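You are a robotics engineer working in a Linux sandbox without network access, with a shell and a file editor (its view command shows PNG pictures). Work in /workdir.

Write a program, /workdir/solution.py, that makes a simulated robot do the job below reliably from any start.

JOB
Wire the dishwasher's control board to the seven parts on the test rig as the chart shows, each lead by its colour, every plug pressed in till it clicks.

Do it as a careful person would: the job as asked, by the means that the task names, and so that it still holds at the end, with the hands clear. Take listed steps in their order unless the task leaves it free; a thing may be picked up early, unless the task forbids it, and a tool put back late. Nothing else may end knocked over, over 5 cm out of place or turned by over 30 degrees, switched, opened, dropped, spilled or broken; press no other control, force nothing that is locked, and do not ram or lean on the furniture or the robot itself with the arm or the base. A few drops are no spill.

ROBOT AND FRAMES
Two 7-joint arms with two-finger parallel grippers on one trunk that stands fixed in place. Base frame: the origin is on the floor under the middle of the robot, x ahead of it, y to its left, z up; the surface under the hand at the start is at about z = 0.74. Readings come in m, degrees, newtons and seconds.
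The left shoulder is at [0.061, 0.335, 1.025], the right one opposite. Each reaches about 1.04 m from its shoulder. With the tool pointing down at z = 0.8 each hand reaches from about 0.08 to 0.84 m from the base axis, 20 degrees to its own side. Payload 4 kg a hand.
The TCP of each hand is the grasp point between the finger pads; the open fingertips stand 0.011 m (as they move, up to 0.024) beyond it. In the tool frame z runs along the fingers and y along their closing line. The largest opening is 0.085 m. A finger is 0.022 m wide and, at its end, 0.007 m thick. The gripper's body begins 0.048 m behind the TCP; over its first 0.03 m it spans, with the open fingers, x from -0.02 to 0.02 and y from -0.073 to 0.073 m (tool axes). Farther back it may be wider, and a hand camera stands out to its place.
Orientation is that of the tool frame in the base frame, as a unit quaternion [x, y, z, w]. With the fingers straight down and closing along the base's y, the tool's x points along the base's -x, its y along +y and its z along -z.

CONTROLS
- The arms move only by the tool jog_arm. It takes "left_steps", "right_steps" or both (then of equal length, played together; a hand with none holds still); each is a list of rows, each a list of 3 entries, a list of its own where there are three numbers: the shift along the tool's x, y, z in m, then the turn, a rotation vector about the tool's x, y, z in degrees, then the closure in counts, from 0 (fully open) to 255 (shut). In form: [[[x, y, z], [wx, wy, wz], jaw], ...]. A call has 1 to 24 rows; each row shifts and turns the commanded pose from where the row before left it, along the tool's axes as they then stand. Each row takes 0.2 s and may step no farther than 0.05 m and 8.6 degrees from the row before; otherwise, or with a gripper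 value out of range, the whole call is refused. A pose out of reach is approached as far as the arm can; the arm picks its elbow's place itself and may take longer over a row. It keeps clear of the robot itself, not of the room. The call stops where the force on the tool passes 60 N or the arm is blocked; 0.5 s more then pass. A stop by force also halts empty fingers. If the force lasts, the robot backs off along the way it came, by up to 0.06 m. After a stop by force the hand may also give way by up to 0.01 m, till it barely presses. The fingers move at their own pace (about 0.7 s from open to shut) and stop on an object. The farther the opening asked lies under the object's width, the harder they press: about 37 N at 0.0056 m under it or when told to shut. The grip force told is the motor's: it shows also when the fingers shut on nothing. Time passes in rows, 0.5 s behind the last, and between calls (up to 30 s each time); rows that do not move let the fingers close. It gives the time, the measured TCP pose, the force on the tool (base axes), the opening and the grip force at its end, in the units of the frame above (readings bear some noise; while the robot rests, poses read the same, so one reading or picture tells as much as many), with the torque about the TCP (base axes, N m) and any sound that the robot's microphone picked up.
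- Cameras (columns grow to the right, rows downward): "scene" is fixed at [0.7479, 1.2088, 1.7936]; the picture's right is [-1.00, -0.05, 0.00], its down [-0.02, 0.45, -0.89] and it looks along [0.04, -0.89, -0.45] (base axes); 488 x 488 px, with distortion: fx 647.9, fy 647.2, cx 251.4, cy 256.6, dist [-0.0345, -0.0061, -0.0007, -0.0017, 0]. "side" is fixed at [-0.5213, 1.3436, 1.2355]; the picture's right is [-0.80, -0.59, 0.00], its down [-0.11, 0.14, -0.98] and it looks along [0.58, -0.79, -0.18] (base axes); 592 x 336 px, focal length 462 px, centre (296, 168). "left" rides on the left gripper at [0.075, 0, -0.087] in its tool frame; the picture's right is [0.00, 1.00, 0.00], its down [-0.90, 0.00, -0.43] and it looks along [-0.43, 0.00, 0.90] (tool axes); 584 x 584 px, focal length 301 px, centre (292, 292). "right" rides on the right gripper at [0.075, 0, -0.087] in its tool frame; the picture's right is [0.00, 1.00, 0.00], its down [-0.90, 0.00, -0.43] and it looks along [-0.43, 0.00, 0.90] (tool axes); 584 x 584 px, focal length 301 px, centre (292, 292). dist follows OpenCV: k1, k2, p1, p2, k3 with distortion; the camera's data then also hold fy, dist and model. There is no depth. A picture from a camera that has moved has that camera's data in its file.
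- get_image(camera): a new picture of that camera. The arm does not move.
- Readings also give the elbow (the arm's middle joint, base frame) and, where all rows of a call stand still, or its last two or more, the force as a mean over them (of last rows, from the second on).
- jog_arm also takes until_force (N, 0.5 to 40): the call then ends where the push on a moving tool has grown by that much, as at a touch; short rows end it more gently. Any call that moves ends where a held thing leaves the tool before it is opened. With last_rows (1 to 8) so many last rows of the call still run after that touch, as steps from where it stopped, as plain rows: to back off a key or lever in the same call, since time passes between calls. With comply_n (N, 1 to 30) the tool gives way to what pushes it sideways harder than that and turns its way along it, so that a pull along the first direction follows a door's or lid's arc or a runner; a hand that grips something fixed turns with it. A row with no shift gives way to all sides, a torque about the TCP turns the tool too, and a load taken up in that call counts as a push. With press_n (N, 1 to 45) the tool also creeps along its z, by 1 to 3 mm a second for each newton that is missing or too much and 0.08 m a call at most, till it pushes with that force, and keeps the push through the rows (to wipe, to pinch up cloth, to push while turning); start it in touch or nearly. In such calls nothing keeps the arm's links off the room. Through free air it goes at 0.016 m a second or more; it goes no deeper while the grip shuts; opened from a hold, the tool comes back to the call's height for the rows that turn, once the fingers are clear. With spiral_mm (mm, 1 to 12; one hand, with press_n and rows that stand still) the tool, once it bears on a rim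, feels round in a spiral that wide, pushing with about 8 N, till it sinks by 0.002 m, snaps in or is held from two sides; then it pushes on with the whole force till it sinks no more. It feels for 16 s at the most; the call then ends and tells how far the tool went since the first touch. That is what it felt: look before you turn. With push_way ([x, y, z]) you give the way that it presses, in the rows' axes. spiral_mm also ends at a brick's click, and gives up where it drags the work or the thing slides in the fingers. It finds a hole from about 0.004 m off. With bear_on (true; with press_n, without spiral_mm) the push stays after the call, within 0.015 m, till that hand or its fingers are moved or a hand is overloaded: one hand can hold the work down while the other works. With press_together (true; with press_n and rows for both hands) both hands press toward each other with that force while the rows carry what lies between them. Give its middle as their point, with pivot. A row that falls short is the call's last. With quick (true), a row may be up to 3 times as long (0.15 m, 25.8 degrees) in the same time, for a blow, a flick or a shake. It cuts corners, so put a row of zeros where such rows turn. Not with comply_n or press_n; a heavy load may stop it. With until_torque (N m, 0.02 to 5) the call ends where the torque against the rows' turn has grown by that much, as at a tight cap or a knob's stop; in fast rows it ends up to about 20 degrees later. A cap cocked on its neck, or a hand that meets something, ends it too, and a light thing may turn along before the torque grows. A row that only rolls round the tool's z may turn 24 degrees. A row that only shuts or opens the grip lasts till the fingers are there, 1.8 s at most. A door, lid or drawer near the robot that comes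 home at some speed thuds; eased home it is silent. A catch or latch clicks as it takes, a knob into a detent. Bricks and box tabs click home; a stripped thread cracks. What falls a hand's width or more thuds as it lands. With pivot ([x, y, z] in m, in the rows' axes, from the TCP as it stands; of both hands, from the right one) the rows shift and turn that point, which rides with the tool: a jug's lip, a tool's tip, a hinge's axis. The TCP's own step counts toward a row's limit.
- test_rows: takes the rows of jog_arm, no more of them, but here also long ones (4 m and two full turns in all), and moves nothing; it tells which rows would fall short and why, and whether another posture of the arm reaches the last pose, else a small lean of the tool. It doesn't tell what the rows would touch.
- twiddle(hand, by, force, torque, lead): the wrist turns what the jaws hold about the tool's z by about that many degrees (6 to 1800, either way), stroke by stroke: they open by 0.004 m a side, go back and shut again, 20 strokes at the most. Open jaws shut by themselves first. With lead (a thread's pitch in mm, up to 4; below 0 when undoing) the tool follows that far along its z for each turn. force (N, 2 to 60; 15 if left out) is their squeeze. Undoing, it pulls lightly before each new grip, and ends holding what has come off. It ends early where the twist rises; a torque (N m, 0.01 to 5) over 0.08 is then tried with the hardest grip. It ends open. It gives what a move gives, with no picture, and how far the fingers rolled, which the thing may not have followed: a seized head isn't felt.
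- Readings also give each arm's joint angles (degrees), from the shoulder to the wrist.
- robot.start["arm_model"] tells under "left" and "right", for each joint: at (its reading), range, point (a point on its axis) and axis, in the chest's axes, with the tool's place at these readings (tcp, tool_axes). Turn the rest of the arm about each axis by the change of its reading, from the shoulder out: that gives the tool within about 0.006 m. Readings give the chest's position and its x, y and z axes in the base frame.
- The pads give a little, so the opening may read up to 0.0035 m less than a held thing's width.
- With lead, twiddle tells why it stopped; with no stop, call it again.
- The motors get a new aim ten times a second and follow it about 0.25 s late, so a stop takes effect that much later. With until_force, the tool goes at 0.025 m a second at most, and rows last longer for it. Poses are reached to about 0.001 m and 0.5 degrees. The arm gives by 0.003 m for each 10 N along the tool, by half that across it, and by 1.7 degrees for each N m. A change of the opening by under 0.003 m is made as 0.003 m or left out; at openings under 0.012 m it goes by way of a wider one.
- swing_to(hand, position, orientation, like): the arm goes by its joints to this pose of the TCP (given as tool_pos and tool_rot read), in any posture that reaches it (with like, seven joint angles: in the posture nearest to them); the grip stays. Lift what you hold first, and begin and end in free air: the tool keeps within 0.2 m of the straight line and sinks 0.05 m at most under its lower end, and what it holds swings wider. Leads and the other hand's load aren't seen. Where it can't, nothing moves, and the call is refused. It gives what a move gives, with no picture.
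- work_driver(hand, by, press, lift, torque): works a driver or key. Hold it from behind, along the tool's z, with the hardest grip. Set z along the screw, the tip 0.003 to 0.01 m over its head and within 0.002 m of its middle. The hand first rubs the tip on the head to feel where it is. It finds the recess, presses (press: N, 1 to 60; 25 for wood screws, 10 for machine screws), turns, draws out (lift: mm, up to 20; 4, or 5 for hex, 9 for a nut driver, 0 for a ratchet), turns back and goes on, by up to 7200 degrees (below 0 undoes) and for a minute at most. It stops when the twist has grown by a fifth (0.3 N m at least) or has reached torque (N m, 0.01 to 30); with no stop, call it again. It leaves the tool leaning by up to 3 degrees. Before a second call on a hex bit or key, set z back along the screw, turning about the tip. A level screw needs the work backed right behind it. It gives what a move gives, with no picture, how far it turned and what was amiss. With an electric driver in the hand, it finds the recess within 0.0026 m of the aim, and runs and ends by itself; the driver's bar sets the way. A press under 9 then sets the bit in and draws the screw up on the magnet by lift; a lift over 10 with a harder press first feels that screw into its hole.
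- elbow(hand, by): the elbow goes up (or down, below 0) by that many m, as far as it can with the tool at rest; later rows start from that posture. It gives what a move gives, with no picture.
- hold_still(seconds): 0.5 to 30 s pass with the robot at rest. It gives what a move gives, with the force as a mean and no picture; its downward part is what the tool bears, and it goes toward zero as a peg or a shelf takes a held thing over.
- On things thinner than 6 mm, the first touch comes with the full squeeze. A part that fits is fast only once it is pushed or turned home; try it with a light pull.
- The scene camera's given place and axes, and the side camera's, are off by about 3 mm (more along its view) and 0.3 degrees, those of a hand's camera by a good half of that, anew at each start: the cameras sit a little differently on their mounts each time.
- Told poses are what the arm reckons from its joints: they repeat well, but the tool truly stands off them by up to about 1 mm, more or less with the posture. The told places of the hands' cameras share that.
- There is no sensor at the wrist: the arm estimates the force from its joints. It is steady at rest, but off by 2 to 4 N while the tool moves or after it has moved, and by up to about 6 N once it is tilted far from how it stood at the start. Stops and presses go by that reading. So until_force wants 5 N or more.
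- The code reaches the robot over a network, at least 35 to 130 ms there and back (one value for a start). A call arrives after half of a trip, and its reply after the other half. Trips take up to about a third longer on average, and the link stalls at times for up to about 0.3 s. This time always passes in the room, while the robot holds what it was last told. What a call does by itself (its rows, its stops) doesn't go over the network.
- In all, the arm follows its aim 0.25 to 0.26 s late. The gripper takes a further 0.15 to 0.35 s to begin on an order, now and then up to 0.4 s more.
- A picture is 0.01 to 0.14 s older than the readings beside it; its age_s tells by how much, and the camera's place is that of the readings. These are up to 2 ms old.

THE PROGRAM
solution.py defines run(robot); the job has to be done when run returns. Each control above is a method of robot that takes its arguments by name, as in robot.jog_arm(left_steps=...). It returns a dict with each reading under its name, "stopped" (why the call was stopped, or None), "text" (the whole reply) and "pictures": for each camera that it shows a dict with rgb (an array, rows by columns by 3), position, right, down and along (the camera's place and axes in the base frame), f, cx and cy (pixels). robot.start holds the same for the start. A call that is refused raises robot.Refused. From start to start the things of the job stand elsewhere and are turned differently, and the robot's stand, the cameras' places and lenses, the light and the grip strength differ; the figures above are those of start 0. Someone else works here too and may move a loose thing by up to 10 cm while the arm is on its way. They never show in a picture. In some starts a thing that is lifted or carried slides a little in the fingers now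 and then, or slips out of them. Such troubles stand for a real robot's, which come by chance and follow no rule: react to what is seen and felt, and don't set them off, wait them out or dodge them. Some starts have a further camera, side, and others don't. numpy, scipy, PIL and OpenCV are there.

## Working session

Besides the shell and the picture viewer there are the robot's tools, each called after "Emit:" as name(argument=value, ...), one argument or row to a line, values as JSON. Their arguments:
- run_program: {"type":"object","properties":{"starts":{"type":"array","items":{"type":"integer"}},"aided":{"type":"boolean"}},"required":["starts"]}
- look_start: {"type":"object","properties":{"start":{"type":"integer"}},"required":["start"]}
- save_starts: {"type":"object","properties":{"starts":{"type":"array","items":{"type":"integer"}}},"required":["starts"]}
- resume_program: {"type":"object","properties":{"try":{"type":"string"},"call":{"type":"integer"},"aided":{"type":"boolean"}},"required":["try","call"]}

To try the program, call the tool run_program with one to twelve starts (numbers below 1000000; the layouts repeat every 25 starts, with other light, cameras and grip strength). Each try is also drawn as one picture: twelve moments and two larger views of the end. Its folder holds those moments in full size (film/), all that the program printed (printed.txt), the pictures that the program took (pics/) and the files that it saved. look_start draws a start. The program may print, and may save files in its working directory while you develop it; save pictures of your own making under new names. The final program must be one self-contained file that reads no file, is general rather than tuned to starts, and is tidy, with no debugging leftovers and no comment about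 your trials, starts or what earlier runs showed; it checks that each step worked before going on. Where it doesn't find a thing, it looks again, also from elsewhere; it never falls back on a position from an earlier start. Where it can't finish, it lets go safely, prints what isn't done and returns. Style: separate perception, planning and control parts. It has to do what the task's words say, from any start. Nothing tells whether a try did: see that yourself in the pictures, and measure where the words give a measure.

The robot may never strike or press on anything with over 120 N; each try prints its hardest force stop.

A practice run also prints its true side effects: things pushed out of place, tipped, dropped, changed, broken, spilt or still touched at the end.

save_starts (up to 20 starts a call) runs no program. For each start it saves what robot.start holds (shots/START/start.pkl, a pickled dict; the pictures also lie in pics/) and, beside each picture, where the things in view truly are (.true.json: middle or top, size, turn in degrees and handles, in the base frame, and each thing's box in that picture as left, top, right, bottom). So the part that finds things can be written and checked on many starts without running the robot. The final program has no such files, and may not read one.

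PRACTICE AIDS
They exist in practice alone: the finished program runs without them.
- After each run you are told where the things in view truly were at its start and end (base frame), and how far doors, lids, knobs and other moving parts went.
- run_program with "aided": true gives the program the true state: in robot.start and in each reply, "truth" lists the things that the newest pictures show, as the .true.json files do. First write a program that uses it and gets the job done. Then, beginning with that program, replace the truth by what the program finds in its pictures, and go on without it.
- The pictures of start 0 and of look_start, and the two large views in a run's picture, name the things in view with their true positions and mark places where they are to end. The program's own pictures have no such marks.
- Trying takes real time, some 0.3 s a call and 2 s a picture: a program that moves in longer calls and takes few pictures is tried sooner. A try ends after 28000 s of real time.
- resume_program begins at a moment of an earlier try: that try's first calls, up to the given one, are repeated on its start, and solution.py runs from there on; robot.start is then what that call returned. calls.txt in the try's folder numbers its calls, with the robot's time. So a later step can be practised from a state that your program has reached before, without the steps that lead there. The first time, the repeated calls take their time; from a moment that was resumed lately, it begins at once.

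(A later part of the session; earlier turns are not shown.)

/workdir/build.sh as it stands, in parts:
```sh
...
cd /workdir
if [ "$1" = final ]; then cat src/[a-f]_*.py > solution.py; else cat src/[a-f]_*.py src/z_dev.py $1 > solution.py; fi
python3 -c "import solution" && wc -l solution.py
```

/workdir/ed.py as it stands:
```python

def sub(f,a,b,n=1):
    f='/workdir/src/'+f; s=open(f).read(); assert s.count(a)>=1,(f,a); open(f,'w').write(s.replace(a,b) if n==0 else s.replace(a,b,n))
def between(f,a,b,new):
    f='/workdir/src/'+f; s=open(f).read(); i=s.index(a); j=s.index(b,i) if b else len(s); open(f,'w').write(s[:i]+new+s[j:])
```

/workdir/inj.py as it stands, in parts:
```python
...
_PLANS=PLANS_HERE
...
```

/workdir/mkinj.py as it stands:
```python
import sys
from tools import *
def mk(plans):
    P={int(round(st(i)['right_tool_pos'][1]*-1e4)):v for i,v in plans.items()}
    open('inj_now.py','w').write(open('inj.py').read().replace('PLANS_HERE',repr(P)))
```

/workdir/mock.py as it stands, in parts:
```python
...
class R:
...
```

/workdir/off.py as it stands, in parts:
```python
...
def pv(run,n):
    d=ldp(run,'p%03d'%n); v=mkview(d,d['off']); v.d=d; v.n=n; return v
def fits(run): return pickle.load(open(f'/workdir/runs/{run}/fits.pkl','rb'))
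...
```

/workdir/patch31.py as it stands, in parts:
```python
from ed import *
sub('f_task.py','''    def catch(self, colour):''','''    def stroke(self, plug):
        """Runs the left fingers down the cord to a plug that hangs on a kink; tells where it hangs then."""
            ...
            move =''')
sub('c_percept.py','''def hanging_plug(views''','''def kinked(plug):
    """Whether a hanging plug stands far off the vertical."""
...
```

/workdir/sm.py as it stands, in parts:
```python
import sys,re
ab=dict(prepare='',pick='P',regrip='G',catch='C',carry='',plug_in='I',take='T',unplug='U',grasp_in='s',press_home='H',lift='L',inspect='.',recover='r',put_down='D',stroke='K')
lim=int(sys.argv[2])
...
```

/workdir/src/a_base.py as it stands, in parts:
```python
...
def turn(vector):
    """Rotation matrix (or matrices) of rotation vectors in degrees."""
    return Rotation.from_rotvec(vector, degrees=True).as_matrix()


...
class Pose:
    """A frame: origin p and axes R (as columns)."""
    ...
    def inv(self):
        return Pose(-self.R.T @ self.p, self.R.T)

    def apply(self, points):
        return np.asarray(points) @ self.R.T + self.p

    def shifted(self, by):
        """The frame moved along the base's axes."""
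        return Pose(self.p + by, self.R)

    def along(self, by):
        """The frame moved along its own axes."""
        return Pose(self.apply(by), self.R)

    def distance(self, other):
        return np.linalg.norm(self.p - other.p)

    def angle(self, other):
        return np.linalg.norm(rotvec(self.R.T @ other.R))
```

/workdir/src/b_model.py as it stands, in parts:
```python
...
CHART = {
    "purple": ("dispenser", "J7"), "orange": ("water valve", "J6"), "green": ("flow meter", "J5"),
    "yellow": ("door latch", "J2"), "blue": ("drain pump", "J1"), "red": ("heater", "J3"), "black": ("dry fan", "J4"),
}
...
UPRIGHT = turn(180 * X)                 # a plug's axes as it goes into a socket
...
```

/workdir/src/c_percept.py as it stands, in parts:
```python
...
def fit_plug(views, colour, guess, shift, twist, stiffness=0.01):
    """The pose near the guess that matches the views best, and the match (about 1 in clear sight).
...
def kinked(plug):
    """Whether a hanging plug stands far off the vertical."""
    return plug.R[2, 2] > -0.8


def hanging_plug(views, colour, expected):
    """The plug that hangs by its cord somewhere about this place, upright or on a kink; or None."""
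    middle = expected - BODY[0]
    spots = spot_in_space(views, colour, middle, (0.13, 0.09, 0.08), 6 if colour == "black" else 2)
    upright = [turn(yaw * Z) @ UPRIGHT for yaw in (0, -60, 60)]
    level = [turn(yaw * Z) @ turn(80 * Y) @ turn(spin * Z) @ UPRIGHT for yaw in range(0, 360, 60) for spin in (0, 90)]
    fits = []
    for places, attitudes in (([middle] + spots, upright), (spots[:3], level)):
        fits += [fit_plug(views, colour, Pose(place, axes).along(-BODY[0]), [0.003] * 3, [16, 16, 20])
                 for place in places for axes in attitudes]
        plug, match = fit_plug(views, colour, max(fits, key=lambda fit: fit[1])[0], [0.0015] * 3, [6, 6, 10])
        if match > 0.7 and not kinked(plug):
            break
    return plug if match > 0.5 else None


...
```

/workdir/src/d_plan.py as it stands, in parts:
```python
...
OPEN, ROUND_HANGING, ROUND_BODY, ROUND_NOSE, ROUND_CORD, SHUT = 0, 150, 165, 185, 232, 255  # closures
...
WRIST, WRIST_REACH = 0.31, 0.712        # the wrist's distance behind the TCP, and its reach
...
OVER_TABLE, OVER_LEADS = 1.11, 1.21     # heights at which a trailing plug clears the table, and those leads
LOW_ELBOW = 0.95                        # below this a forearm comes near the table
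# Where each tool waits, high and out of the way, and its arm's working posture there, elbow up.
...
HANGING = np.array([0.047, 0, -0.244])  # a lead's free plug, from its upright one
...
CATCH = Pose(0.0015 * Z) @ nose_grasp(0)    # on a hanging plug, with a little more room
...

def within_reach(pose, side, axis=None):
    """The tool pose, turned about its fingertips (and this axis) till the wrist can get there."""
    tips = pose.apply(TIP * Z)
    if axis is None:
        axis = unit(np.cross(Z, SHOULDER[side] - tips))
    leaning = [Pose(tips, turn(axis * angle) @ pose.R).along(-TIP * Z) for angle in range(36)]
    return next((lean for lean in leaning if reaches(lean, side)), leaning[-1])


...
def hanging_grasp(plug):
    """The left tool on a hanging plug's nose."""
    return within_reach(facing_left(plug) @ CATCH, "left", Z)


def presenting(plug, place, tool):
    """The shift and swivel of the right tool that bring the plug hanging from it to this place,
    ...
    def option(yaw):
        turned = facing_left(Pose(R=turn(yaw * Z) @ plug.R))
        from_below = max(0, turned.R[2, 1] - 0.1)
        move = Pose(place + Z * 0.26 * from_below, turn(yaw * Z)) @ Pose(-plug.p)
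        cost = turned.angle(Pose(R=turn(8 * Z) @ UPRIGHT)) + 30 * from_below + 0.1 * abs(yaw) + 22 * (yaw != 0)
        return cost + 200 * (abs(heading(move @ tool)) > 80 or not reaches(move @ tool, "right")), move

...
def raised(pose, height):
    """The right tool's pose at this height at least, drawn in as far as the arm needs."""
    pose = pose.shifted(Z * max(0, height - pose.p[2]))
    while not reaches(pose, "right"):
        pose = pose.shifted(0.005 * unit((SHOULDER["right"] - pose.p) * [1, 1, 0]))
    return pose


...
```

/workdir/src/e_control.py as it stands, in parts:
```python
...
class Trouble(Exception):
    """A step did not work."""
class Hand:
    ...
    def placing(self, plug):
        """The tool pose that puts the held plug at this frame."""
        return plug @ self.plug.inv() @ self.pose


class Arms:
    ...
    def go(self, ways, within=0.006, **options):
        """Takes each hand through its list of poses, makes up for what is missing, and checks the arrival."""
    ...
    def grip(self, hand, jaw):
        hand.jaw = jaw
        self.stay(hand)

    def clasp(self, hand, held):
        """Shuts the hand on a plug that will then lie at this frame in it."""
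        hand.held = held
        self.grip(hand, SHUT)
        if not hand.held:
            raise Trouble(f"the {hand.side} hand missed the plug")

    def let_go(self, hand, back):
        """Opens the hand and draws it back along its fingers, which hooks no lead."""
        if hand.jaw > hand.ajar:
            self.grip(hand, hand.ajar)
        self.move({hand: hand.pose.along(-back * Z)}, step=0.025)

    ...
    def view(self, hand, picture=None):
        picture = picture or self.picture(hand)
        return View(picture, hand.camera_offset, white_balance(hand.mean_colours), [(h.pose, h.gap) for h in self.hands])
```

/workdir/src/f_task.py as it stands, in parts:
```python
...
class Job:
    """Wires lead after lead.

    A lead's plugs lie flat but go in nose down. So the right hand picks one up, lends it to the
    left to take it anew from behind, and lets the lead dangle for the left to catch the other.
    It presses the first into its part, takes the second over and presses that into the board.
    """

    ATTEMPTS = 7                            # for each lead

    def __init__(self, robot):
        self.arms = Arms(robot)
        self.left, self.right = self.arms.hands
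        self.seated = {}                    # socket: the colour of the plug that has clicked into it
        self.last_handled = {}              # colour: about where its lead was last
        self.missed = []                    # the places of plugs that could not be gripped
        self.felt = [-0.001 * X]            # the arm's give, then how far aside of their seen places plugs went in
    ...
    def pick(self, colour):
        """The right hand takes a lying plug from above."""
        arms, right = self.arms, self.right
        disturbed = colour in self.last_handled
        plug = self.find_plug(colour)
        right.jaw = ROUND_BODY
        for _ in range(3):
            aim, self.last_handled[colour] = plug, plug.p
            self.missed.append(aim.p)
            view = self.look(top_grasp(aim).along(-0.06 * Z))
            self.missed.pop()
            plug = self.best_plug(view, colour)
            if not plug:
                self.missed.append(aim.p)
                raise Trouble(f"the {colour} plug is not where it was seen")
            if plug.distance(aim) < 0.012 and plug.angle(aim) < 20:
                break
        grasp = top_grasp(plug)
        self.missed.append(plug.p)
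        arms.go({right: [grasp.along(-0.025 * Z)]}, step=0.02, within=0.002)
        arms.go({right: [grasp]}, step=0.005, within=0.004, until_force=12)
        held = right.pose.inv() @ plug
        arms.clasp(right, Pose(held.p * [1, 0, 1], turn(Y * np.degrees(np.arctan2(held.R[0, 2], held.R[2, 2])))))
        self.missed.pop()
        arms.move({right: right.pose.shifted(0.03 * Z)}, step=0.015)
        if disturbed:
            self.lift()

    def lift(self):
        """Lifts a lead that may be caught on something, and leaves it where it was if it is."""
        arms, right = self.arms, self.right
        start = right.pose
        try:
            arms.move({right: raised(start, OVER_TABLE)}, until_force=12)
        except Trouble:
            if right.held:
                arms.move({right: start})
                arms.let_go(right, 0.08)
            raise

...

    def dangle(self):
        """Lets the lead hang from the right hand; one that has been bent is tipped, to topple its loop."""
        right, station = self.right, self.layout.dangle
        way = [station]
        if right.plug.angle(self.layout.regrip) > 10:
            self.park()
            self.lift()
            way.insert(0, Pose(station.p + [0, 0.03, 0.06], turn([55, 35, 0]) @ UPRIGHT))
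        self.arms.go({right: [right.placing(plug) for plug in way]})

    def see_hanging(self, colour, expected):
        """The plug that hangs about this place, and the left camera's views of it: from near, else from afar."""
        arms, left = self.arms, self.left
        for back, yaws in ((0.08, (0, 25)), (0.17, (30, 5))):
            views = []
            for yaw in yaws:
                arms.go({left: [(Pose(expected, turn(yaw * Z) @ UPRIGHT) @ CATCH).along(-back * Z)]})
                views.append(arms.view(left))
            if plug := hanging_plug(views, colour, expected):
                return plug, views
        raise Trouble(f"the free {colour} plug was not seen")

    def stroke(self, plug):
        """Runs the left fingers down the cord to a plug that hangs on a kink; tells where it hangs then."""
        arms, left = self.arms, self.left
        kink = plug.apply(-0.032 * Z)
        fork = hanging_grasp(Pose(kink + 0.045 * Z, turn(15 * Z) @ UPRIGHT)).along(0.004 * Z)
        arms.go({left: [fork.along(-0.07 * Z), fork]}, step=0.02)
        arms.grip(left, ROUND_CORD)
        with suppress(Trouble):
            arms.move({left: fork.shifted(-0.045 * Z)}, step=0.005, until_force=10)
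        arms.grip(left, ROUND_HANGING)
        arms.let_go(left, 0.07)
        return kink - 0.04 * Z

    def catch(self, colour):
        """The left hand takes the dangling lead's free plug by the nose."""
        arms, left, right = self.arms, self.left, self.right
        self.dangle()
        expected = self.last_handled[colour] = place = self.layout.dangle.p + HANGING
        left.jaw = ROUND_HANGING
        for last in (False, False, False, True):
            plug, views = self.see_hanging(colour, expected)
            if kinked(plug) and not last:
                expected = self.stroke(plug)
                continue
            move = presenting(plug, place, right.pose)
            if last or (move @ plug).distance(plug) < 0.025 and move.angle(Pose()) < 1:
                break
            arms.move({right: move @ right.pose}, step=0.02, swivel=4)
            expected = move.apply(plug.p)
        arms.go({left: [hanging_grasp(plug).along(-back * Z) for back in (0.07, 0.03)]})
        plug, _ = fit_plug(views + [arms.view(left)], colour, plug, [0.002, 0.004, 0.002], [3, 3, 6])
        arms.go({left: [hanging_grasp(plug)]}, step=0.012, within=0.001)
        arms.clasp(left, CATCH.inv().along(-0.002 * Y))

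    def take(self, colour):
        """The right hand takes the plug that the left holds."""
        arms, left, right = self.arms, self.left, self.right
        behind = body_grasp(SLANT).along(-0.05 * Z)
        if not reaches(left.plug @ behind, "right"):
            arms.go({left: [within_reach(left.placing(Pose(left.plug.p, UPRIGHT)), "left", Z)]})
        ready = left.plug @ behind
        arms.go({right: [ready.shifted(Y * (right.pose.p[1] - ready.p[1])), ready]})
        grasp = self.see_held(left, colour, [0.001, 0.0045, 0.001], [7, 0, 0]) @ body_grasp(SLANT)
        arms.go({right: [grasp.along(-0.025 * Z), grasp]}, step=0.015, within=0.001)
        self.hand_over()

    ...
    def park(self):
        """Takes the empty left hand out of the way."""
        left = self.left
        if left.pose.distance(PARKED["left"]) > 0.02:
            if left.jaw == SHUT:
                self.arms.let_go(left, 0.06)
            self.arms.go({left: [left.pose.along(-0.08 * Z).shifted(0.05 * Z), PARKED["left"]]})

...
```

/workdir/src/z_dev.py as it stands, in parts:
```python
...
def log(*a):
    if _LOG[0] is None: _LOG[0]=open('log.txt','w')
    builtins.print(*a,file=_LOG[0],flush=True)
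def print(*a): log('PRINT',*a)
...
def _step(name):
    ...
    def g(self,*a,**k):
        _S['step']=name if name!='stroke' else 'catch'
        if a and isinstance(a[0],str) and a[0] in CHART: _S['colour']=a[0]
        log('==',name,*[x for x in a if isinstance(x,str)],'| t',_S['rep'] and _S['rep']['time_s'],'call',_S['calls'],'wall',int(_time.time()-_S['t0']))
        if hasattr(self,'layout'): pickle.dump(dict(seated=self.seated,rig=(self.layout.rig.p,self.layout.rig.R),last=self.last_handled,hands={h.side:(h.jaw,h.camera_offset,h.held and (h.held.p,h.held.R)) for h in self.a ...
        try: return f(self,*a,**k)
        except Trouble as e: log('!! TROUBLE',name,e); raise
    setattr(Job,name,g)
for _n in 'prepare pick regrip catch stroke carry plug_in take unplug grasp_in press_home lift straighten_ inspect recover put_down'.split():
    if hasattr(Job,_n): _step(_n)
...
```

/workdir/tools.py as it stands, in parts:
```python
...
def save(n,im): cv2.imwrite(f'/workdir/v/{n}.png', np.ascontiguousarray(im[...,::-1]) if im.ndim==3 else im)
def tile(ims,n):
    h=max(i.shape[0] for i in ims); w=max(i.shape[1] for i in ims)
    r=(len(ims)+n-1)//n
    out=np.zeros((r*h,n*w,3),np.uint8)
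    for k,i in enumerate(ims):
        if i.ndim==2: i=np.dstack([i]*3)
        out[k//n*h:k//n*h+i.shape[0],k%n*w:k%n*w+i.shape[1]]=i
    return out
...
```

```bash
cd /workdir; cat > patch32.py <<'E'
from ed import *
between('f_task.py','    def stroke(self, plug):','    def take(self, colour):','''    def stroke(self, plug):
        """Straightens the kink that a plug hangs on, by drawing its cord through the left fingers."""
        arms, left, right = self.arms, self.left, self.right
        kink, start = plug.apply(-0.032 * Z), right.pose
        fork = hanging_grasp(Pose(kink + 0.045 * Z, turn(15 * Z) @ UPRIGHT)).along(0.004 * Z)
        arms.go({left: [fork.along(-0.07 * Z), fork]}, step=0.02)
        arms.grip(left, ROUND_CORD)
        with suppress(Trouble):
            arms.move({right: raised(start, start.p[2] + 0.045)}, step=0.005, until_force=10)
        arms.move({right: right.pose.shifted(-0.025 * Z)}, step=0.01)
        arms.grip(left, ROUND_HANGING)
        arms.let_go(left, 0.07)

    def present(self, colour):
        """Brings the dangling lead's free plug where the left hand can take it: that plug, and the views of it."""
        arms, right = self.arms, self.right
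        place = self.layout.dangle.p + HANGING
        for _ in range(5):
            plug, views = self.see_hanging(colour, place)
            move = Pose(place - plug.p) if kinked(plug) else presenting(plug, place, right.pose)
            if (move @ plug).distance(plug) > 0.025 or move.angle(Pose()) > 1:
                arms.move({right: move @ right.pose}, step=0.02, swivel=4)
            elif kinked(plug):
                self.stroke(plug)
            else:
                return plug, views
        raise Trouble(f"the free {colour} plug does not hang well")

    def catch(self, colour):
        """The left hand takes the dangling lead's free plug by the nose."""
        arms, left = self.arms, self.left
        self.dangle()
        self.last_handled[colour] = self.layout.dangle.p
        left.jaw = ROUND_HANGING
        plug, views = self.present(colour)
        arms.go({left: [hanging_grasp(plug).along(-back * Z) for back in (0.07, 0.03)]})
        plug, _ = fit_plug(views + [arms.view(left)], colour, plug, [0.002, 0.004, 0.002], [3, 3, 6])
        arms.go({left: [hanging_grasp(plug)]}, step=0.012, within=0.001)
        arms.clasp(left, CATCH.inv().along(-0.002 * Y))

''')
sub('f_task.py','''one that has been bent is tipped, to topple its loop."""''','''one that has been bent is first tipped, to arch its cord forward."""''')
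sub('f_task.py','''            self.lift()
            way.insert(0, Pose(station.p + [0, 0.03, 0.06], turn([55, 35, 0]) @ UPRIGHT))''','''            self.lift(OVER_LEADS)
            way.insert(0, Pose(station.p + [0, 0, 0.05], turn(-100 * Z) @ turn(65 * Y) @ UPRIGHT))''')
sub('f_task.py','''        if disturbed:
            self.lift()

    def lift(self):''','''        if disturbed:
            self.lift(OVER_TABLE)

    def lift(self, height):''')
sub('f_task.py','raised(start, OVER_TABLE)}, until_force=12','raised(start, height)}, until_force=12')
sub('c_percept.py','return plug if match > 0.5 else None','return plug if match > (0.67 if colour == "black" else 0.5) else None')
sub('f_task.py','ATTEMPTS = 7 ','ATTEMPTS = 8 ')
E
python3 patch32.py; ./build.sh && python3 mock.py 3; cat >> inj.py <<'E'
_run3=run
def run(robot):
    plan=_PLANS.get(int(round(robot.start['right_tool_pos'][1]*-1e4)),[])
    if ('only',0,0,0,0) in plan:
        for c in list(CHART):
            if c not in [p[0] for p in plan]: del CHART[c]
    Job.ATTEMPTS=4
    _run3(robot)
E
python3 - <<'E'
from mkinj import mk
O=('only',0,0,0,0)
R1=lambda c:(c,'carry',1,3,'r'); L1=lambda c:(c,'carry',1,3,'l'); L2=lambda c:(c,'take',1,1,'l'); R2=lambda c:(c,'carry',2,3,'r')
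mk({94:[O,R1('purple'),R2('green'),L1('red')],96:[O,R2('orange'),R1('yellow'),L2('blue')],97:[O,L2('purple'),L1('yellow'),R1('red')],
    98:[O,L1('orange'),R1('blue'),R2('red')],99:[O,R1('green'),L2('yellow'),R1('black')],200:[O,R2('purple'),R1('orange'),R2('black')]})
E
./build.sh inj_now.py
```

```text
1254 solution.py
0 t 749 low 0.746 troubles 2 []
1 t 933 low 0.746 troubles 8 []
2 t 1036 low 0.746 troubles 8 []
1315 solution.py
```

Emit:
run_program(
  starts=[94,96,97,98,99,200],
  aided=true,
)

```text
start 94: the program ran to its end; ended at 905 s after 527 calls; force stops 0; side effects: none; picture: runs/032_start94/film.png
truly, at the start (base frame, m): yellow harness lead middle [0.592, -0.006, 0.747]; yellow harness plug middle [0.582, -0.103, 0.75], turned -93.0 degrees; yellow harness plug middle [0.62, -0.1, 0.75], turned -83.0 degrees; blue harness lead middle [0.634, -0.789, 0.747]; blue harness plug middle [0.616, -0.693, 0.75], turned -91.0 degrees; blue harness plug middle [0.654, -0.694, 0.75], turned -93.0 degrees; green harness lead middle [0.664, 0.0, 0.747]; green harness plug middle [0.654, -0.097, 0.75], turned -88.0 degrees; green harness plug middle [0.692, -0.093, 0.75], turned -91.0 degrees; red harness lead middle [0.705, -0.79, 0.747]; red harness plug middle [0.688, -0.695, 0.75], turned -89.0 degrees; red harness plug middle [0.726, -0.695, 0.75], turned -88.0 degrees; purple harness lead middle [0.736, 0.007, 0.747]; purple harness plug middle [0.725, -0.09, 0.75], turned -93.0 degrees; purple harness plug middle [0.763, -0.087, 0.75], turned -83.0 degrees; black harness lead middle [0.778, -0.792, 0.747]
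truly, at the end (base frame, m): yellow harness lead middle [0.592, -0.006, 0.747]; yellow harness plug middle [0.582, -0.103, 0.75], turned -92.0 degrees; yellow harness plug middle [0.62, -0.1, 0.75], turned -99.0 degrees; blue harness lead middle [0.634, -0.789, 0.747]; blue harness plug middle [0.616, -0.693, 0.75], turned -99.0 degrees; blue harness plug middle [0.654, -0.694, 0.75], turned -85.0 degrees; green harness lead middle [0.719, -0.172, 0.762]; green harness plug middle [0.709, -0.153, 0.762], turned -105.0 degrees; green harness plug middle [0.656, -0.173, 0.754], turned -48.0 degrees; red harness lead middle [0.667, -0.359, 0.803]; red harness plug middle [0.739, -0.402, 0.782], turned -3.0 degrees; red harness plug middle [0.567, -0.345, 0.788], turned 176.0 degrees; purple harness lead middle [0.715, -0.163, 0.758]; purple harness plug middle [0.674, -0.102, 0.757], turned 167.0 degrees; purple harness plug middle [0.689, -0.158, 0.746], turned -112.0 degrees; black harness lead middle [0.778, -0.792, 0.747]

start 96: the program ran to its end; ended at 931 s after 520 calls; force stops 0; side effects: none; picture: runs/032_start96/film.png
truly, at the start (base frame, m): yellow harness lead middle [0.586, 0.002, 0.747]; yellow harness plug middle [0.574, -0.095, 0.75], turned -94.0 degrees; yellow harness plug middle [0.612, -0.092, 0.75], turned -84.0 degrees; blue harness lead middle [0.635, -0.754, 0.747]; blue harness plug middle [0.616, -0.658, 0.75], turned -90.0 degrees; blue harness plug middle [0.654, -0.658, 0.75], turned -92.0 degrees; green harness lead middle [0.658, 0.007, 0.747]; green harness plug middle [0.646, -0.089, 0.75], turned -89.0 degrees; green harness plug middle [0.684, -0.087, 0.75], turned -92.0 degrees; red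 harness lead middle [0.707, -0.753, 0.747]; red harness plug middle [0.688, -0.658, 0.75], turned -88.0 degrees; red harness plug middle [0.726, -0.658, 0.75], turned -87.0 degrees; purple harness lead middle [0.729, 0.013, 0.747]; purple harness plug middle [0.718, -0.084, 0.75], turned -94.0 degrees; purple harness plug middle [0.756, -0.081, 0.75], turned -84.0 degrees; black harness lead middle [0.779, -0.754, 0.747]
truly, at the end (base frame, m): yellow harness lead middle [0.641, -0.271, 0.787]; yellow harness plug middle [0.589, -0.31, 0.788], turned 2.0 degrees; yellow harness plug middle [0.687, -0.249, 0.782], turned 1.0 degrees; blue harness lead middle [0.628, -0.201, 0.772]; blue harness plug middle [0.594, -0.19, 0.748], turned -99.0 degrees; blue harness plug middle [0.677, -0.142, 0.749], turned 157.0 degrees; green harness lead middle [0.658, 0.007, 0.747]; green harness plug middle [0.646, -0.089, 0.75], turned 10.0 degrees; green harness plug middle [0.684, -0.087, 0.75], turned 12.0 degrees; red harness lead middle [0.707, -0.753, 0.747]; red harness plug middle [0.688, -0.658, 0.75], turned -86.0 degrees; red harness plug middle [0.726, -0.658, 0.75], turned -91.0 degrees; purple harness lead middle [0.73, 0.013, 0.747]; purple harness plug middle [0.718, -0.084, 0.75], turned -149.0 degrees; purple harness plug middle [0.756, -0.081, 0.75], turned -77.0 degrees; black harness lead middle [0.779, -0.754, 0.747]

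start 97: the program ran to its end; ended at 800 s after 431 calls; force stops 0; side effects: none; picture: runs/032_start97/film.png
truly, at the start (base frame, m): yellow harness lead middle [0.599, -0.007, 0.747]; yellow harness plug middle [0.58, -0.103, 0.75], turned -98.0 degrees; yellow harness plug middle [0.618, -0.103, 0.75], turned -89.0 degrees; blue harness lead middle [0.627, -0.781, 0.747]; blue harness plug middle [0.612, -0.685, 0.75], turned -92.0 degrees; blue harness plug middle [0.65, -0.686, 0.75], turned -94.0 degrees; green harness lead middle [0.671, -0.007, 0.747]; green harness plug middle [0.652, -0.103, 0.75], turned -92.0 degrees; green harness plug middle [0.69, -0.103, 0.75], turned -96.0 degrees; red harness lead middle [0.699, -0.784, 0.747]; red harness plug middle [0.684, -0.688, 0.75], turned -91.0 degrees; red harness plug middle [0.722, -0.69, 0.75], turned -90.0 degrees; purple harness lead middle [0.743, -0.007, 0.747]; purple harness plug middle [0.724, -0.103, 0.75], turned -98.0 degrees; purple harness plug middle [0.762, -0.103, 0.75], turned -89.0 degrees; black harness lead middle [0.771, -0.788, 0.747]
truly, at the end (base frame, m): yellow harness lead middle [0.642, -0.288, 0.84]; yellow harness plug middle [0.665, -0.237, 0.782], turned -177.0 degrees; yellow harness plug middle [0.567, -0.299, 0.788], turned 3.0 degrees; blue harness lead middle [0.627, -0.781, 0.747]; blue harness plug middle [0.612, -0.685, 0.75], turned -94.0 degrees; blue harness plug middle [0.65, -0.686, 0.75], turned -85.0 degrees; green harness lead middle [0.671, -0.007, 0.747]; green harness plug middle [0.652, -0.103, 0.75], turned 179.0 degrees; green harness plug middle [0.69, -0.103, 0.75], turned -102.0 degrees; red harness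 lead middle [0.586, -0.136, 0.759]; red harness plug middle [0.624, -0.146, 0.758], turned 89.0 degrees; red harness plug middle [0.632, -0.167, 0.766], turned -116.0 degrees; purple harness lead middle [0.593, -0.188, 0.761]; purple harness plug middle [0.614, -0.183, 0.746], turned 59.0 degrees; purple harness plug middle [0.658, -0.133, 0.751], turned -173.0 degrees; black harness lead middle [0.771, -0.788, 0.747]

start 98: the program ran to its end; ended at 843 s after 485 calls; force stops 0; side effects: none; picture: runs/032_start98/film.png
truly, at the start (base frame, m): yellow harness lead middle [0.591, 0.005, 0.747]; yellow harness plug middle [0.577, -0.092, 0.75], turned -95.0 degrees; yellow harness plug middle [0.615, -0.09, 0.75], turned -85.0 degrees; blue harness lead middle [0.635, -0.754, 0.747]; blue harness plug middle [0.616, -0.658, 0.75], turned -90.0 degrees; blue harness plug middle [0.654, -0.658, 0.75], turned -92.0 degrees; green harness lead middle [0.663, 0.009, 0.747]; green harness plug middle [0.649, -0.088, 0.75], turned -90.0 degrees; green harness plug middle [0.687, -0.086, 0.75], turned -93.0 degrees; red harness lead middle [0.707, -0.753, 0.747]; red harness plug middle [0.688, -0.658, 0.75], turned -88.0 degrees; red harness plug middle [0.726, -0.658, 0.75], turned -87.0 degrees; purple harness lead middle [0.735, 0.012, 0.747]; purple harness plug middle [0.721, -0.084, 0.75], turned -95.0 degrees; purple harness plug middle [0.759, -0.082, 0.75], turned -85.0 degrees; black harness lead middle [0.779, -0.754, 0.747]
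truly, at the end (base frame, m): yellow harness lead middle [0.589, 0.028, 0.747]; yellow harness plug middle [0.57, -0.067, 0.75], turned -112.0 degrees; yellow harness plug middle [0.609, -0.069, 0.75], turned 132.0 degrees; blue harness lead middle [0.528, -0.185, 0.724]; blue harness plug middle [0.518, -0.178, 0.581], turned -158.0 degrees; blue harness plug middle [0.608, -0.218, 0.782], turned -153.0 degrees; green harness lead middle [0.661, 0.022, 0.747]; green harness plug middle [0.644, -0.074, 0.75], turned -104.0 degrees; green harness plug middle [0.682, -0.073, 0.75], turned -102.0 degrees; red harness lead middle [0.577, -0.333, 0.801]; red harness plug middle [0.663, -0.326, 0.782], turned 27.0 degrees; red harness plug middle [0.486, -0.363, 0.788], turned -154.0 degrees; purple harness lead middle [0.734, 0.023, 0.747]; purple harness plug middle [0.718, -0.073, 0.75], turned -95.0 degrees; purple harness plug middle [0.755, -0.072, 0.75], turned -104.0 degrees; black harness lead middle [0.779, -0.754, 0.747]

start 99: the program ran to its end; ended at 1112 s after 575 calls; force stops 0; side effects: none; picture: runs/032_start99/film.png
truly, at the start (base frame, m): yellow harness lead middle [0.594, -0.068, 0.747]; yellow harness plug middle [0.576, -0.164, 0.75], turned -98.0 degrees; yellow harness plug middle [0.614, -0.164, 0.75], turned -88.0 degrees; blue harness lead middle [0.632, -0.825, 0.747]; blue harness plug middle [0.613, -0.729, 0.75], turned -90.0 degrees; blue harness plug middle [0.651, -0.729, 0.75], turned -92.0 degrees; green harness lead middle [0.666, -0.068, 0.747]; green harness plug middle [0.648, -0.164, 0.75], turned -92.0 degrees; green harness plug middle [0.686, -0.163, 0.75], turned -95.0 degrees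; red harness lead middle [0.704, -0.825, 0.747]; red harness plug middle [0.685, -0.729, 0.75], turned -88.0 degrees; red harness plug middle [0.723, -0.729, 0.75], turned -87.0 degrees; purple harness lead middle [0.738, -0.067, 0.747]; purple harness plug middle [0.72, -0.163, 0.75], turned -98.0 degrees; purple harness plug middle [0.758, -0.162, 0.75], turned -88.0 degrees; black harness lead middle [0.776, -0.825, 0.747]
truly, at the end (base frame, m): yellow harness lead middle [0.651, -0.341, 0.84]; yellow harness plug middle [0.674, -0.292, 0.782], turned -179.0 degrees; yellow harness plug middle [0.574, -0.351, 0.788], turned 1.0 degrees; blue harness lead middle [0.632, -0.825, 0.747]; blue harness plug middle [0.613, -0.729, 0.75], turned -111.0 degrees; blue harness plug middle [0.651, -0.729, 0.75], turned -114.0 degrees; green harness lead middle [0.663, -0.132, 0.754]; green harness plug middle [0.643, -0.179, 0.75], turned -169.0 degrees; green harness plug middle [0.711, -0.182, 0.761], turned -3.0 degrees; red harness lead middle [0.704, -0.825, 0.747]; red harness plug middle [0.685, -0.729, 0.75], turned -109.0 degrees; red harness plug middle [0.723, -0.729, 0.75], turned -102.0 degrees; purple harness lead middle [0.738, -0.067, 0.747]; purple harness plug middle [0.72, -0.163, 0.75], turned -142.0 degrees; purple harness plug middle [0.758, -0.162, 0.75], turned -88.0 degrees; black harness lead middle [0.573, -0.201, 0.752]

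start 200: the program ran to its end; ended at 950 s after 527 calls; force stops 0; side effects: none; picture: runs/032_start200/film.png
truly, at the start (base frame, m): yellow harness lead middle [0.6, 0.013, 0.747]; yellow harness plug middle [0.581, -0.083, 0.75], turned -99.0 degrees; yellow harness plug middle [0.619, -0.083, 0.75], turned -88.0 degrees; blue harness lead middle [0.635, -0.754, 0.747]; blue harness plug middle [0.616, -0.658, 0.75], turned -90.0 degrees; blue harness plug middle [0.654, -0.658, 0.75], turned -92.0 degrees; green harness lead middle [0.672, 0.012, 0.747]; green harness plug middle [0.653, -0.084, 0.75], turned -93.0 degrees; green harness plug middle [0.691, -0.084, 0.75], turned -96.0 degrees; red harness lead middle [0.707, -0.753, 0.747]; red harness plug middle [0.688, -0.658, 0.75], turned -88.0 degrees; red harness plug middle [0.726, -0.658, 0.75], turned -87.0 degrees; purple harness lead middle [0.744, 0.012, 0.747]; purple harness plug middle [0.725, -0.084, 0.75], turned -99.0 degrees; purple harness plug middle [0.763, -0.084, 0.75], turned -88.0 degrees; black harness lead middle [0.779, -0.754, 0.747]
truly, at the end (base frame, m): yellow harness lead middle [0.6, 0.013, 0.747]; yellow harness plug middle [0.581, -0.083, 0.75], turned -77.0 degrees; yellow harness plug middle [0.619, -0.083, 0.75], turned -73.0 degrees; blue harness lead middle [0.635, -0.754, 0.747]; blue harness plug middle [0.616, -0.658, 0.75], turned -90.0 degrees; blue harness plug middle [0.654, -0.658, 0.75], turned -95.0 degrees; green harness lead middle [0.672, 0.012, 0.747]; green harness plug middle [0.653, -0.084, 0.75], turned 3.0 degrees; green harness plug middle [0.691, -0.084, 0.75], turned -103.0 degrees; red harness lead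 middle [0.707, -0.754, 0.747]; red harness plug middle [0.688, -0.658, 0.75], turned -102.0 degrees; red harness plug middle [0.726, -0.658, 0.75], turned -86.0 degrees; purple harness lead middle [0.547, -0.415, 0.726]; purple harness plug middle [0.642, -0.422, 0.77], turned -161.0 degrees; black harness lead middle [0.659, -0.099, 0.767]; black harness plug middle [0.681, -0.148, 0.748], turned -167.0 degrees
```

```bash
cd /workdir; python3 sm.py 032 2000 94 96 97 98 99 200 | sed -e 's/\[[0-9]* forced drop\]//g' -e 's/free [a-z]* plug was not seen/unseen/g' -e 's/free [a-z]* plug does not hang well/hangs badly/g' -e 's/\[[0-9]* Not done[^]]*\]//g' -e 's/held thing left tool/lost/g'
```

```text
94  pur:PGC#rTCLKKKI~T[128 (left): lost]r.Us{144 pop}CL[159 unseen]rCL[177 unseen]Dr. gre:PGCIT#r.wUs{272 pop}CL[282 unseen]rCL[295 unseen]rCLKKK[344 hangs badly]Dr. red:PGC#{394 thud}rCL[428 hangs badly]rCL[458 hangs badly]rCLI~TI.D 

96  ora:PGCI@T#r.Us{89 pop}CLK[123 hangs badly]rCLK[159 hangs badly]rCL[181 unseen]Dr. yel:PGC#rTCLKKKI@TI. blu:PGCIT#{390 thud}r.Us{407 pop}CLKKK[453 hangs badly]rCLK[491 unseen]rCL[509 unseen]Dr. 

97  pur:PGCIT#r.Us{74 pop}CL!LEANT![91 (left): arm was blocked]r!LEANT!CL[103 unseen]rCL!LEANT![119 (left): arm was blocked]D!LEANT!r. yel:PG{150 thud}C#{168 thud}rCLITI. red:PGC#rTCLKKI@~T{342 thud}[342 (left): lost]r.Us{357 pop}CLKKK[403 hangs badly]rCL[420 unseen]Dr. 

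98  ora:PGC#{52 thud}rCLITI. blu:PGC#rTCLKKIT{217 thud}[217 (left): lost]r.Us{232 pop}CLKK[272 hangs badly]rCLKIT[319 (left): lost]Dr. red:PGCIT#r.wUs{405 pop}CLKKITI. 

99  gre:PGC#rTCLKKIT[120 (left): lost]r.Us{135 pop}CLKKK[181 hangs badly]rCL[198 unseen]Dr. yel:PGCIT#r.Us{283 pop}CLITI. bla:PGC#rTCLKKIT{461 thud}[461 (left): lost]r.Us{476 pop}CLKeeeeKeeeKeeKe[538 hangs badly]rCLeee[562 unseen]Dr.w 

200  pur:PGCIT#r.Us{86 pop}CL[90 (right): force on tool changed by as m]r.P[118 no purple plug was found]r.P[147 no purple plug was found]Dr. ora:PGC#rTCLKKK[259 hangs badly]rCLITI@.w bla:PGCIT#r.Us{400 pop}CLKK[442 unseen]rCL[479 unseen]rCL[516 unseen]Dr. 
```

```bash
cd /workdir; cat > t15.py <<'E'
import sys,re,pickle,numpy as np
for s in sys.argv[2:]:
    d=f'runs/{sys.argv[1]}_start{s}'; out=[]; step=''; on=False; prev=None
    for l in open(d+'/log.txt'):
        if l.startswith('=='):
            w=l.split(); step=w[1]
            if step=='pick': on=False
            if step=='lift' : on=True; out.append('|L')
            if step=='stroke': out.append('K')
            if step=='unplug': out.append('U')
            if step=='carry' and on: out.append('OK\n  '); on=False
        if on and l.startswith('   pic') and step in('lift','stroke'):
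            n=int(l.split()[1]); p=pickle.load(open(f'{d}/p{n:03d}.pkl','rb'))
            T=[t for t in p['truth'] or [] if t['name']==p['colour']+' harness plug']; r=np.array(p['right_tool_pos'])
            T=[t for t in T if np.linalg.norm(t['centre']-r)>.035]
            tx='%d,%d,%d/%d'%(*((np.array(T[0]['centre'])-r)*100).round(),T[0].get('tilt',0)) if T else '?'
            if prev is None or tx.split('/')[0]!=prev.split('/')[0]: out.append(f'({n}){tx}')
            prev=tx
    print(s,' '.join(out))
E
python3 t15.py 032 94 96 97 98
```

```text
94 |L (13)1,-4,-24/55 K (17)1,-3,-26/54 K (19)1,-2,-27/40 K (21)1,-2,-28/28 OK
   U |L (26)0,2,-29/47 (28)-1,2,-29/46 (30)0,2,-29/47 |L (34)-1,2,-29/46 (35)0,2,-29/47 (36)0,1,-29/47 (37)0,2,-29/47 U |L (51)-3,-1,-24/44 |L |L (59)-2,-1,-24/40 (61)-3,-1,-24/43 (62)-2,-1,-24/40 K K (65)-2,0,-26/41 K |L (76)6,0,-25/30 (80)6,1,-25/29 |L (86)6,0,-25/30 (88)6,1,-25/29 |L (96)6,0,-25/30 (98)6,1,-25/29 (99)6,0,-25/29 (100)6,1,-25/29 (103)6,0,-25/29 OK
  
96 U |L (15)? K |L K |L |L (52)2,-4,-25/54 K (56)2,-3,-26/52 K (58)2,-2,-28/38 K OK
   U |L (76)5,2,-25/46 (78)5,3,-25/44 K (80)5,2,-26/44 (81)5,2,-25/44 K (82)5,2,-26/41 K |L K (88)5,2,-27/36 |L
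97 U |L (13)5,1,-26/35 (17)5,2,-26/34 |L (19)5,1,-26/35 |L (25)5,2,-26/34 |L (34)5,1,-27/6 OK
   |L (50)4,-4,-24/61 (52)3,-5,-24/62 (53)4,-4,-24/61 K (54)3,-3,-26/48 K (56)3,-3,-27/32 OK
   U |L (61)0,1,-24/81 (63)-1,1,-24/81 (64)0,1,-24/81 K (65)2,1,-26/71 K (67)2,1,-28/50 (69)3,1,-28/50 (70)2,1,-28/50 K |L (71)2,1,-29/36
98 |L (11)? OK
   |L (27)4,-4,-25/60 (29)4,-5,-25/62 (30)4,-4,-25/60 K (31)3,-3,-27/50 K (33)3,-2,-28/33 OK
   U |L (40)0,1,-26/86 (42)0,1,-25/86 (44)0,1,-26/85 K (46)2,2,-28/62 K |L (50)2,1,-30/39 K OK
   U |L (71)4,3,-24/48 (73)3,4,-24/46 K (75)3,3,-26/42 K OK
  
```

```bash
cd /workdir; f(){ awk -v a=$2 -v b=$3 '{if(match($0,/ c [0-9]+/))c=substr($0,RSTART+3,RLENGTH-3)+0} c>=a&&c<=b' runs/$1/log.txt | sed -e 's/  */ /g' -e 's/ t [0-9.]* / /' -e 's/gap 0.0[0-9]*//' | cut -c1-150 | awk '/^ fit/{last=$0;next} {if(last){print last; last=""} print}'; }; f 032_start97 80 91 | grep -v '^ pic'; python3 - <<'E'
import pickle,cv2,numpy as np
from tools import *
from off import *
ims=[]
for r,n in (('032_start94',26),('032_start94',27),('032_start94',51),('032_start94',52)):
    v=pv(r,n); ims.append(cv2.resize((v.rgb*255).astype(np.uint8)[100:450,120:470],(330,330)))
    print([round(f['m'],2) for f in fits(r) if f['views'][0]==n and f['args'][0][1]==[6,6,10]])
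save('a',tile(ims,4))
E
```

```text
 mv l 150 [618.1 -69.2 867.8] q [ 0 72 -22 101 58 -67 4] f [-3. 4. 4.]  c 80 
 fit [13, 14] 0.47 [ 649.1 -143. 885.8] d [ 0.1 0.1 -0.3] [-2. 1. -1.] vs truth [ 1.1 -1.3 -1.4] tilt 35 yaw -5.0
 mv l 150 [567.1 5.2 867.2] q [ -6 71 -20 117 57 -77 16] f [-2. 2. 6.]  c 82 
 mv l 150 [641. 29.1 867.4] q [ -8 75 -13 77 95 -78 -28] f [-3. 3. 4.]  c 84 
 fit [15, 16] 0.54 [ 649.8 -139. 885.7] d [-0.1 2. 0.1] [-8. 0. 1.] vs truth [ 1.7 0.9 -1.2] tilt 35 yaw -5.0
 mv r 255 [ 603.3 -166.8 1223.6] q [ 4 15 -27 66 24 70 -31] f [-0. 1. -2.]  c 86 
 mv l 150 [656.2 -61.2 865.9] q [ 1 78 -14 64 95 -76 -37] f [0. 4. 4.]  c 87 
 mv l 150 [618.6 -68.5 867.8] q [ -1 72 -24 101 58 -66 5] f [-2. 4. 3.]  c 89 
 fit [17, 18] 0.61 [ 654.2 -152.8 954.4] d [0.1 0.3 0.2] [-3. 0. 1.] vs truth [ 1.3 -0.5 -0.5] tilt 34 yaw -5.0
 mv l 150 [662.9 -86. 907.1] q [ 3 93 -23 46 91 -90 -24] f [-3. 3. 3.]  c 91 the left wrist leant on something, up to 65 N | stops so far: 1 | stopped
!! TROUBLE catch stopped in row 6 (left hand): the arm was blocked; the commanded pose is now the measured one
PRINT purple lead: stopped in row 6 (left hand): the arm was blocked; the commanded pose is now the measured one
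== recover | call 91 wall 290
[0.75, 0.75]
[]
[0.29, 0.39]
[]
```

View /workdir/v/a.png

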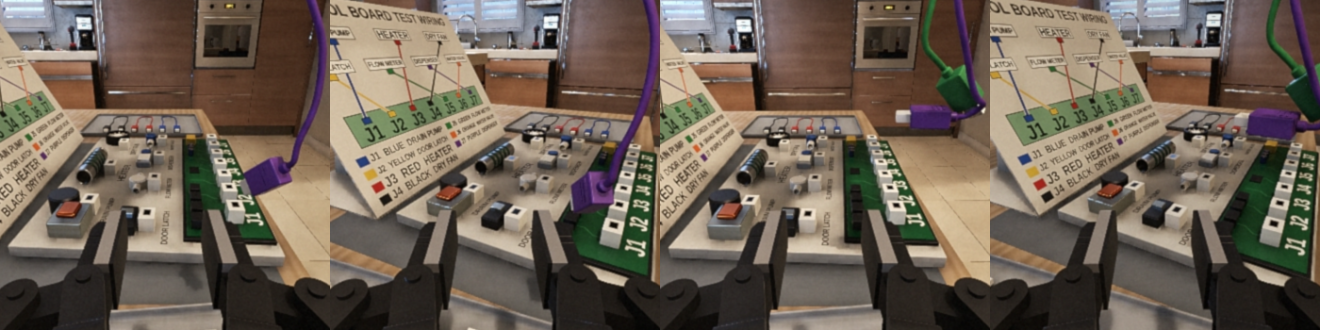

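```bash
cd /workdir; rm -rf old/src032; cp -r src old/src032; cp old/src027/c_percept.py src/c_percept.py; cat > patch33.py <<'E'
from ed import *
sub('c_percept.py','return plug if match > 0.5 else None','return plug if match > (0.67 if colour == "black" else 0.5) else None')
between('f_task.py','    def dangle(self):','    def see_hanging(','''    def dangle(self, bent):
        """Lets the lead hang from the right hand; one that has been bent is first tipped, to topple its loop."""
        right, station = self.right, self.layout.dangle
        way = [station]
        if bent:
            self.park()
            self.lift(OVER_LEADS)
            way.insert(0, Pose(station.p + 0.05 * Z, turn(-100 * Z) @ turn(65 * Y) @ UPRIGHT))
        self.arms.go({right: [right.placing(plug) for plug in way]})

''')
between('f_task.py','    def stroke(self, plug):','    def take(self, colour):','''    def catch(self, colour):
        """The left hand takes the dangling lead's free plug by the nose."""
        arms, left, right = self.arms, self.left, self.right
        bent = right.plug.angle(self.layout.regrip) > 10
        self.dangle(bent)
        expected = self.last_handled[colour] = place = self.layout.dangle.p + HANGING
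        left.jaw = ROUND_HANGING
        for last in (False, False, True):
            plug, views = self.see_hanging(colour, expected)
            move = presenting(plug, place, right.pose)
            if last or (move @ plug).distance(plug) < 0.025 and move.angle(Pose()) < 1:
                break
            arms.move({right: move @ right.pose}, step=0.02, swivel=4)
            expected = move.apply(plug.p)
        way = [hanging_grasp(plug).along(-back * Z) for back in (0.07, 0.03)]
        if not clears_table(way[0]):
            raise Trouble(f"the free {colour} plug hangs too low")
        arms.go({left: way})
        plug, _ = fit_plug(views + [arms.view(left)], colour, plug, [0.002, 0.004, 0.002], [3, 3, 6])
        arms.go({left: [hanging_grasp(plug)]}, step=0.012, within=0.001)
        arms.clasp(left, CATCH.inv().along(-0.002 * Y))
        if bent:
            self.draw_out()

    def draw_out(self):
        """Draws the lead round the front of the right fingers, lest it lie over one and get hooked on it."""
        left, right = self.left, self.right
        held = self.layout.dangle.shifted([-0.12, 0, -0.115])
        for reach in ([0.225, 0, -0.11], [0.13, 0.21, -0.04]):
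            self.arms.go({right: [right.placing(held)], left: [within_reach(left.placing(held.shifted(reach)), "left", Z)]})

''')
sub('d_plan.py','''def within_reach(''','''def clears_table(pose):
    return min(pose.p[2], pose.apply(-WRIST * Z)[2]) > LOW_WRIST


def within_reach(''')
sub('d_plan.py','''LOW_ELBOW = 0.95                        # below this a forearm comes near the table''','''LOW_ELBOW, LOW_WRIST = 0.95, 0.805      # below these an arm comes near the table''')
sub('d_plan.py','Z * 0.26 * from_below','Z * 0.4 * from_below')
sub('z_dev.py',"catch stroke carry","catch draw_out carry")
sub('z_dev.py',"name!='stroke'","name!='draw_out'")
E
python3 patch33.py; sed -i "s/stroke='K'/stroke='K',draw_out='K'/" sm.py; ./build.sh && python3 mock.py 3; python3 - <<'E'
import glob,pickle,numpy as np,solution as S
z=[]
for d in glob.glob('runs/02[03457]_start*/fits.pkl'):
    for f in pickle.load(open(d,'rb')):
        if f['step']=='catch' and f['args'][0][1]==[3,3,6]:
            g=S.hanging_grasp(S.Pose(*f['guess'])).along(-.07*S.Z); z.append(min(g.p[2],g.apply(-S.WRIST*S.Z)[2]))
print(len(z),np.sort(z)[:12].round(3),np.median(z))
E
```

```text
1238 solution.py
0 t 691 low 0.746 troubles 1 []
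1 t 801 low 0.746 troubles 5 []
2 t 714 low 0.746 troubles 2 []
309 [0.799 0.801 0.804 0.804 0.806 0.807 0.808 0.809 0.812 0.812 0.814 0.815] 0.8623150198131724
```

```bash
cd /workdir; cat > patch34.py <<'E'
from ed import *
sub('f_task.py','''            if last or (move @ plug).distance(plug) < 0.025 and move.angle(Pose()) < 1:
                break
''','''            in_place = (move @ plug).distance(plug) < 0.025 and move.angle(Pose()) < 1
            if (in_place or last) and clears_table(hanging_grasp(plug).along(-0.07 * Z)):
                break
''')
sub('f_task.py','''        way = [hanging_grasp(plug).along(-back * Z) for back in (0.07, 0.03)]
        if not clears_table(way[0]):
            raise Trouble(f"the free {colour} plug hangs too low")
        arms.go({left: way})
''','''        else:
            raise Trouble(f"the free {colour} plug hangs too low")
        arms.go({left: [hanging_grasp(plug).along(-back * Z) for back in (0.07, 0.03)]})
''')
sub('d_plan.py','0.95, 0.805      #','0.95, 0.82       #')
sub('d_plan.py','turned.R[2, 1] - 0.1)','turned.R[2, 1] - 0.07)')
E
python3 patch34.py; ./build.sh && python3 mock.py 3; python3 - <<'E'
from mkinj import mk
O=('only',0,0,0,0)
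R1=lambda c:(c,'carry',1,3,'r'); L1=lambda c:(c,'carry',1,3,'l'); L2=lambda c:(c,'take',1,1,'l'); R2=lambda c:(c,'carry',2,3,'r')
mk({94:[O,R1('purple'),R1('green'),L2('red')],96:[O,R1('orange'),R1('yellow'),R2('blue')],97:[O,R1('green'),R1('red'),L2('black')],
    98:[O,R1('blue'),L1('red'),R2('black')],99:[O,R2('green'),L2('yellow'),R1('black')]})
E
./build.sh inj_now.py
```

```text
1238 solution.py
0 t 692 low 0.746 troubles 1 []
1 t 1082 low 0.746 troubles 14 []
2 t 659 low 0.746 troubles 1 []
1299 solution.py
```

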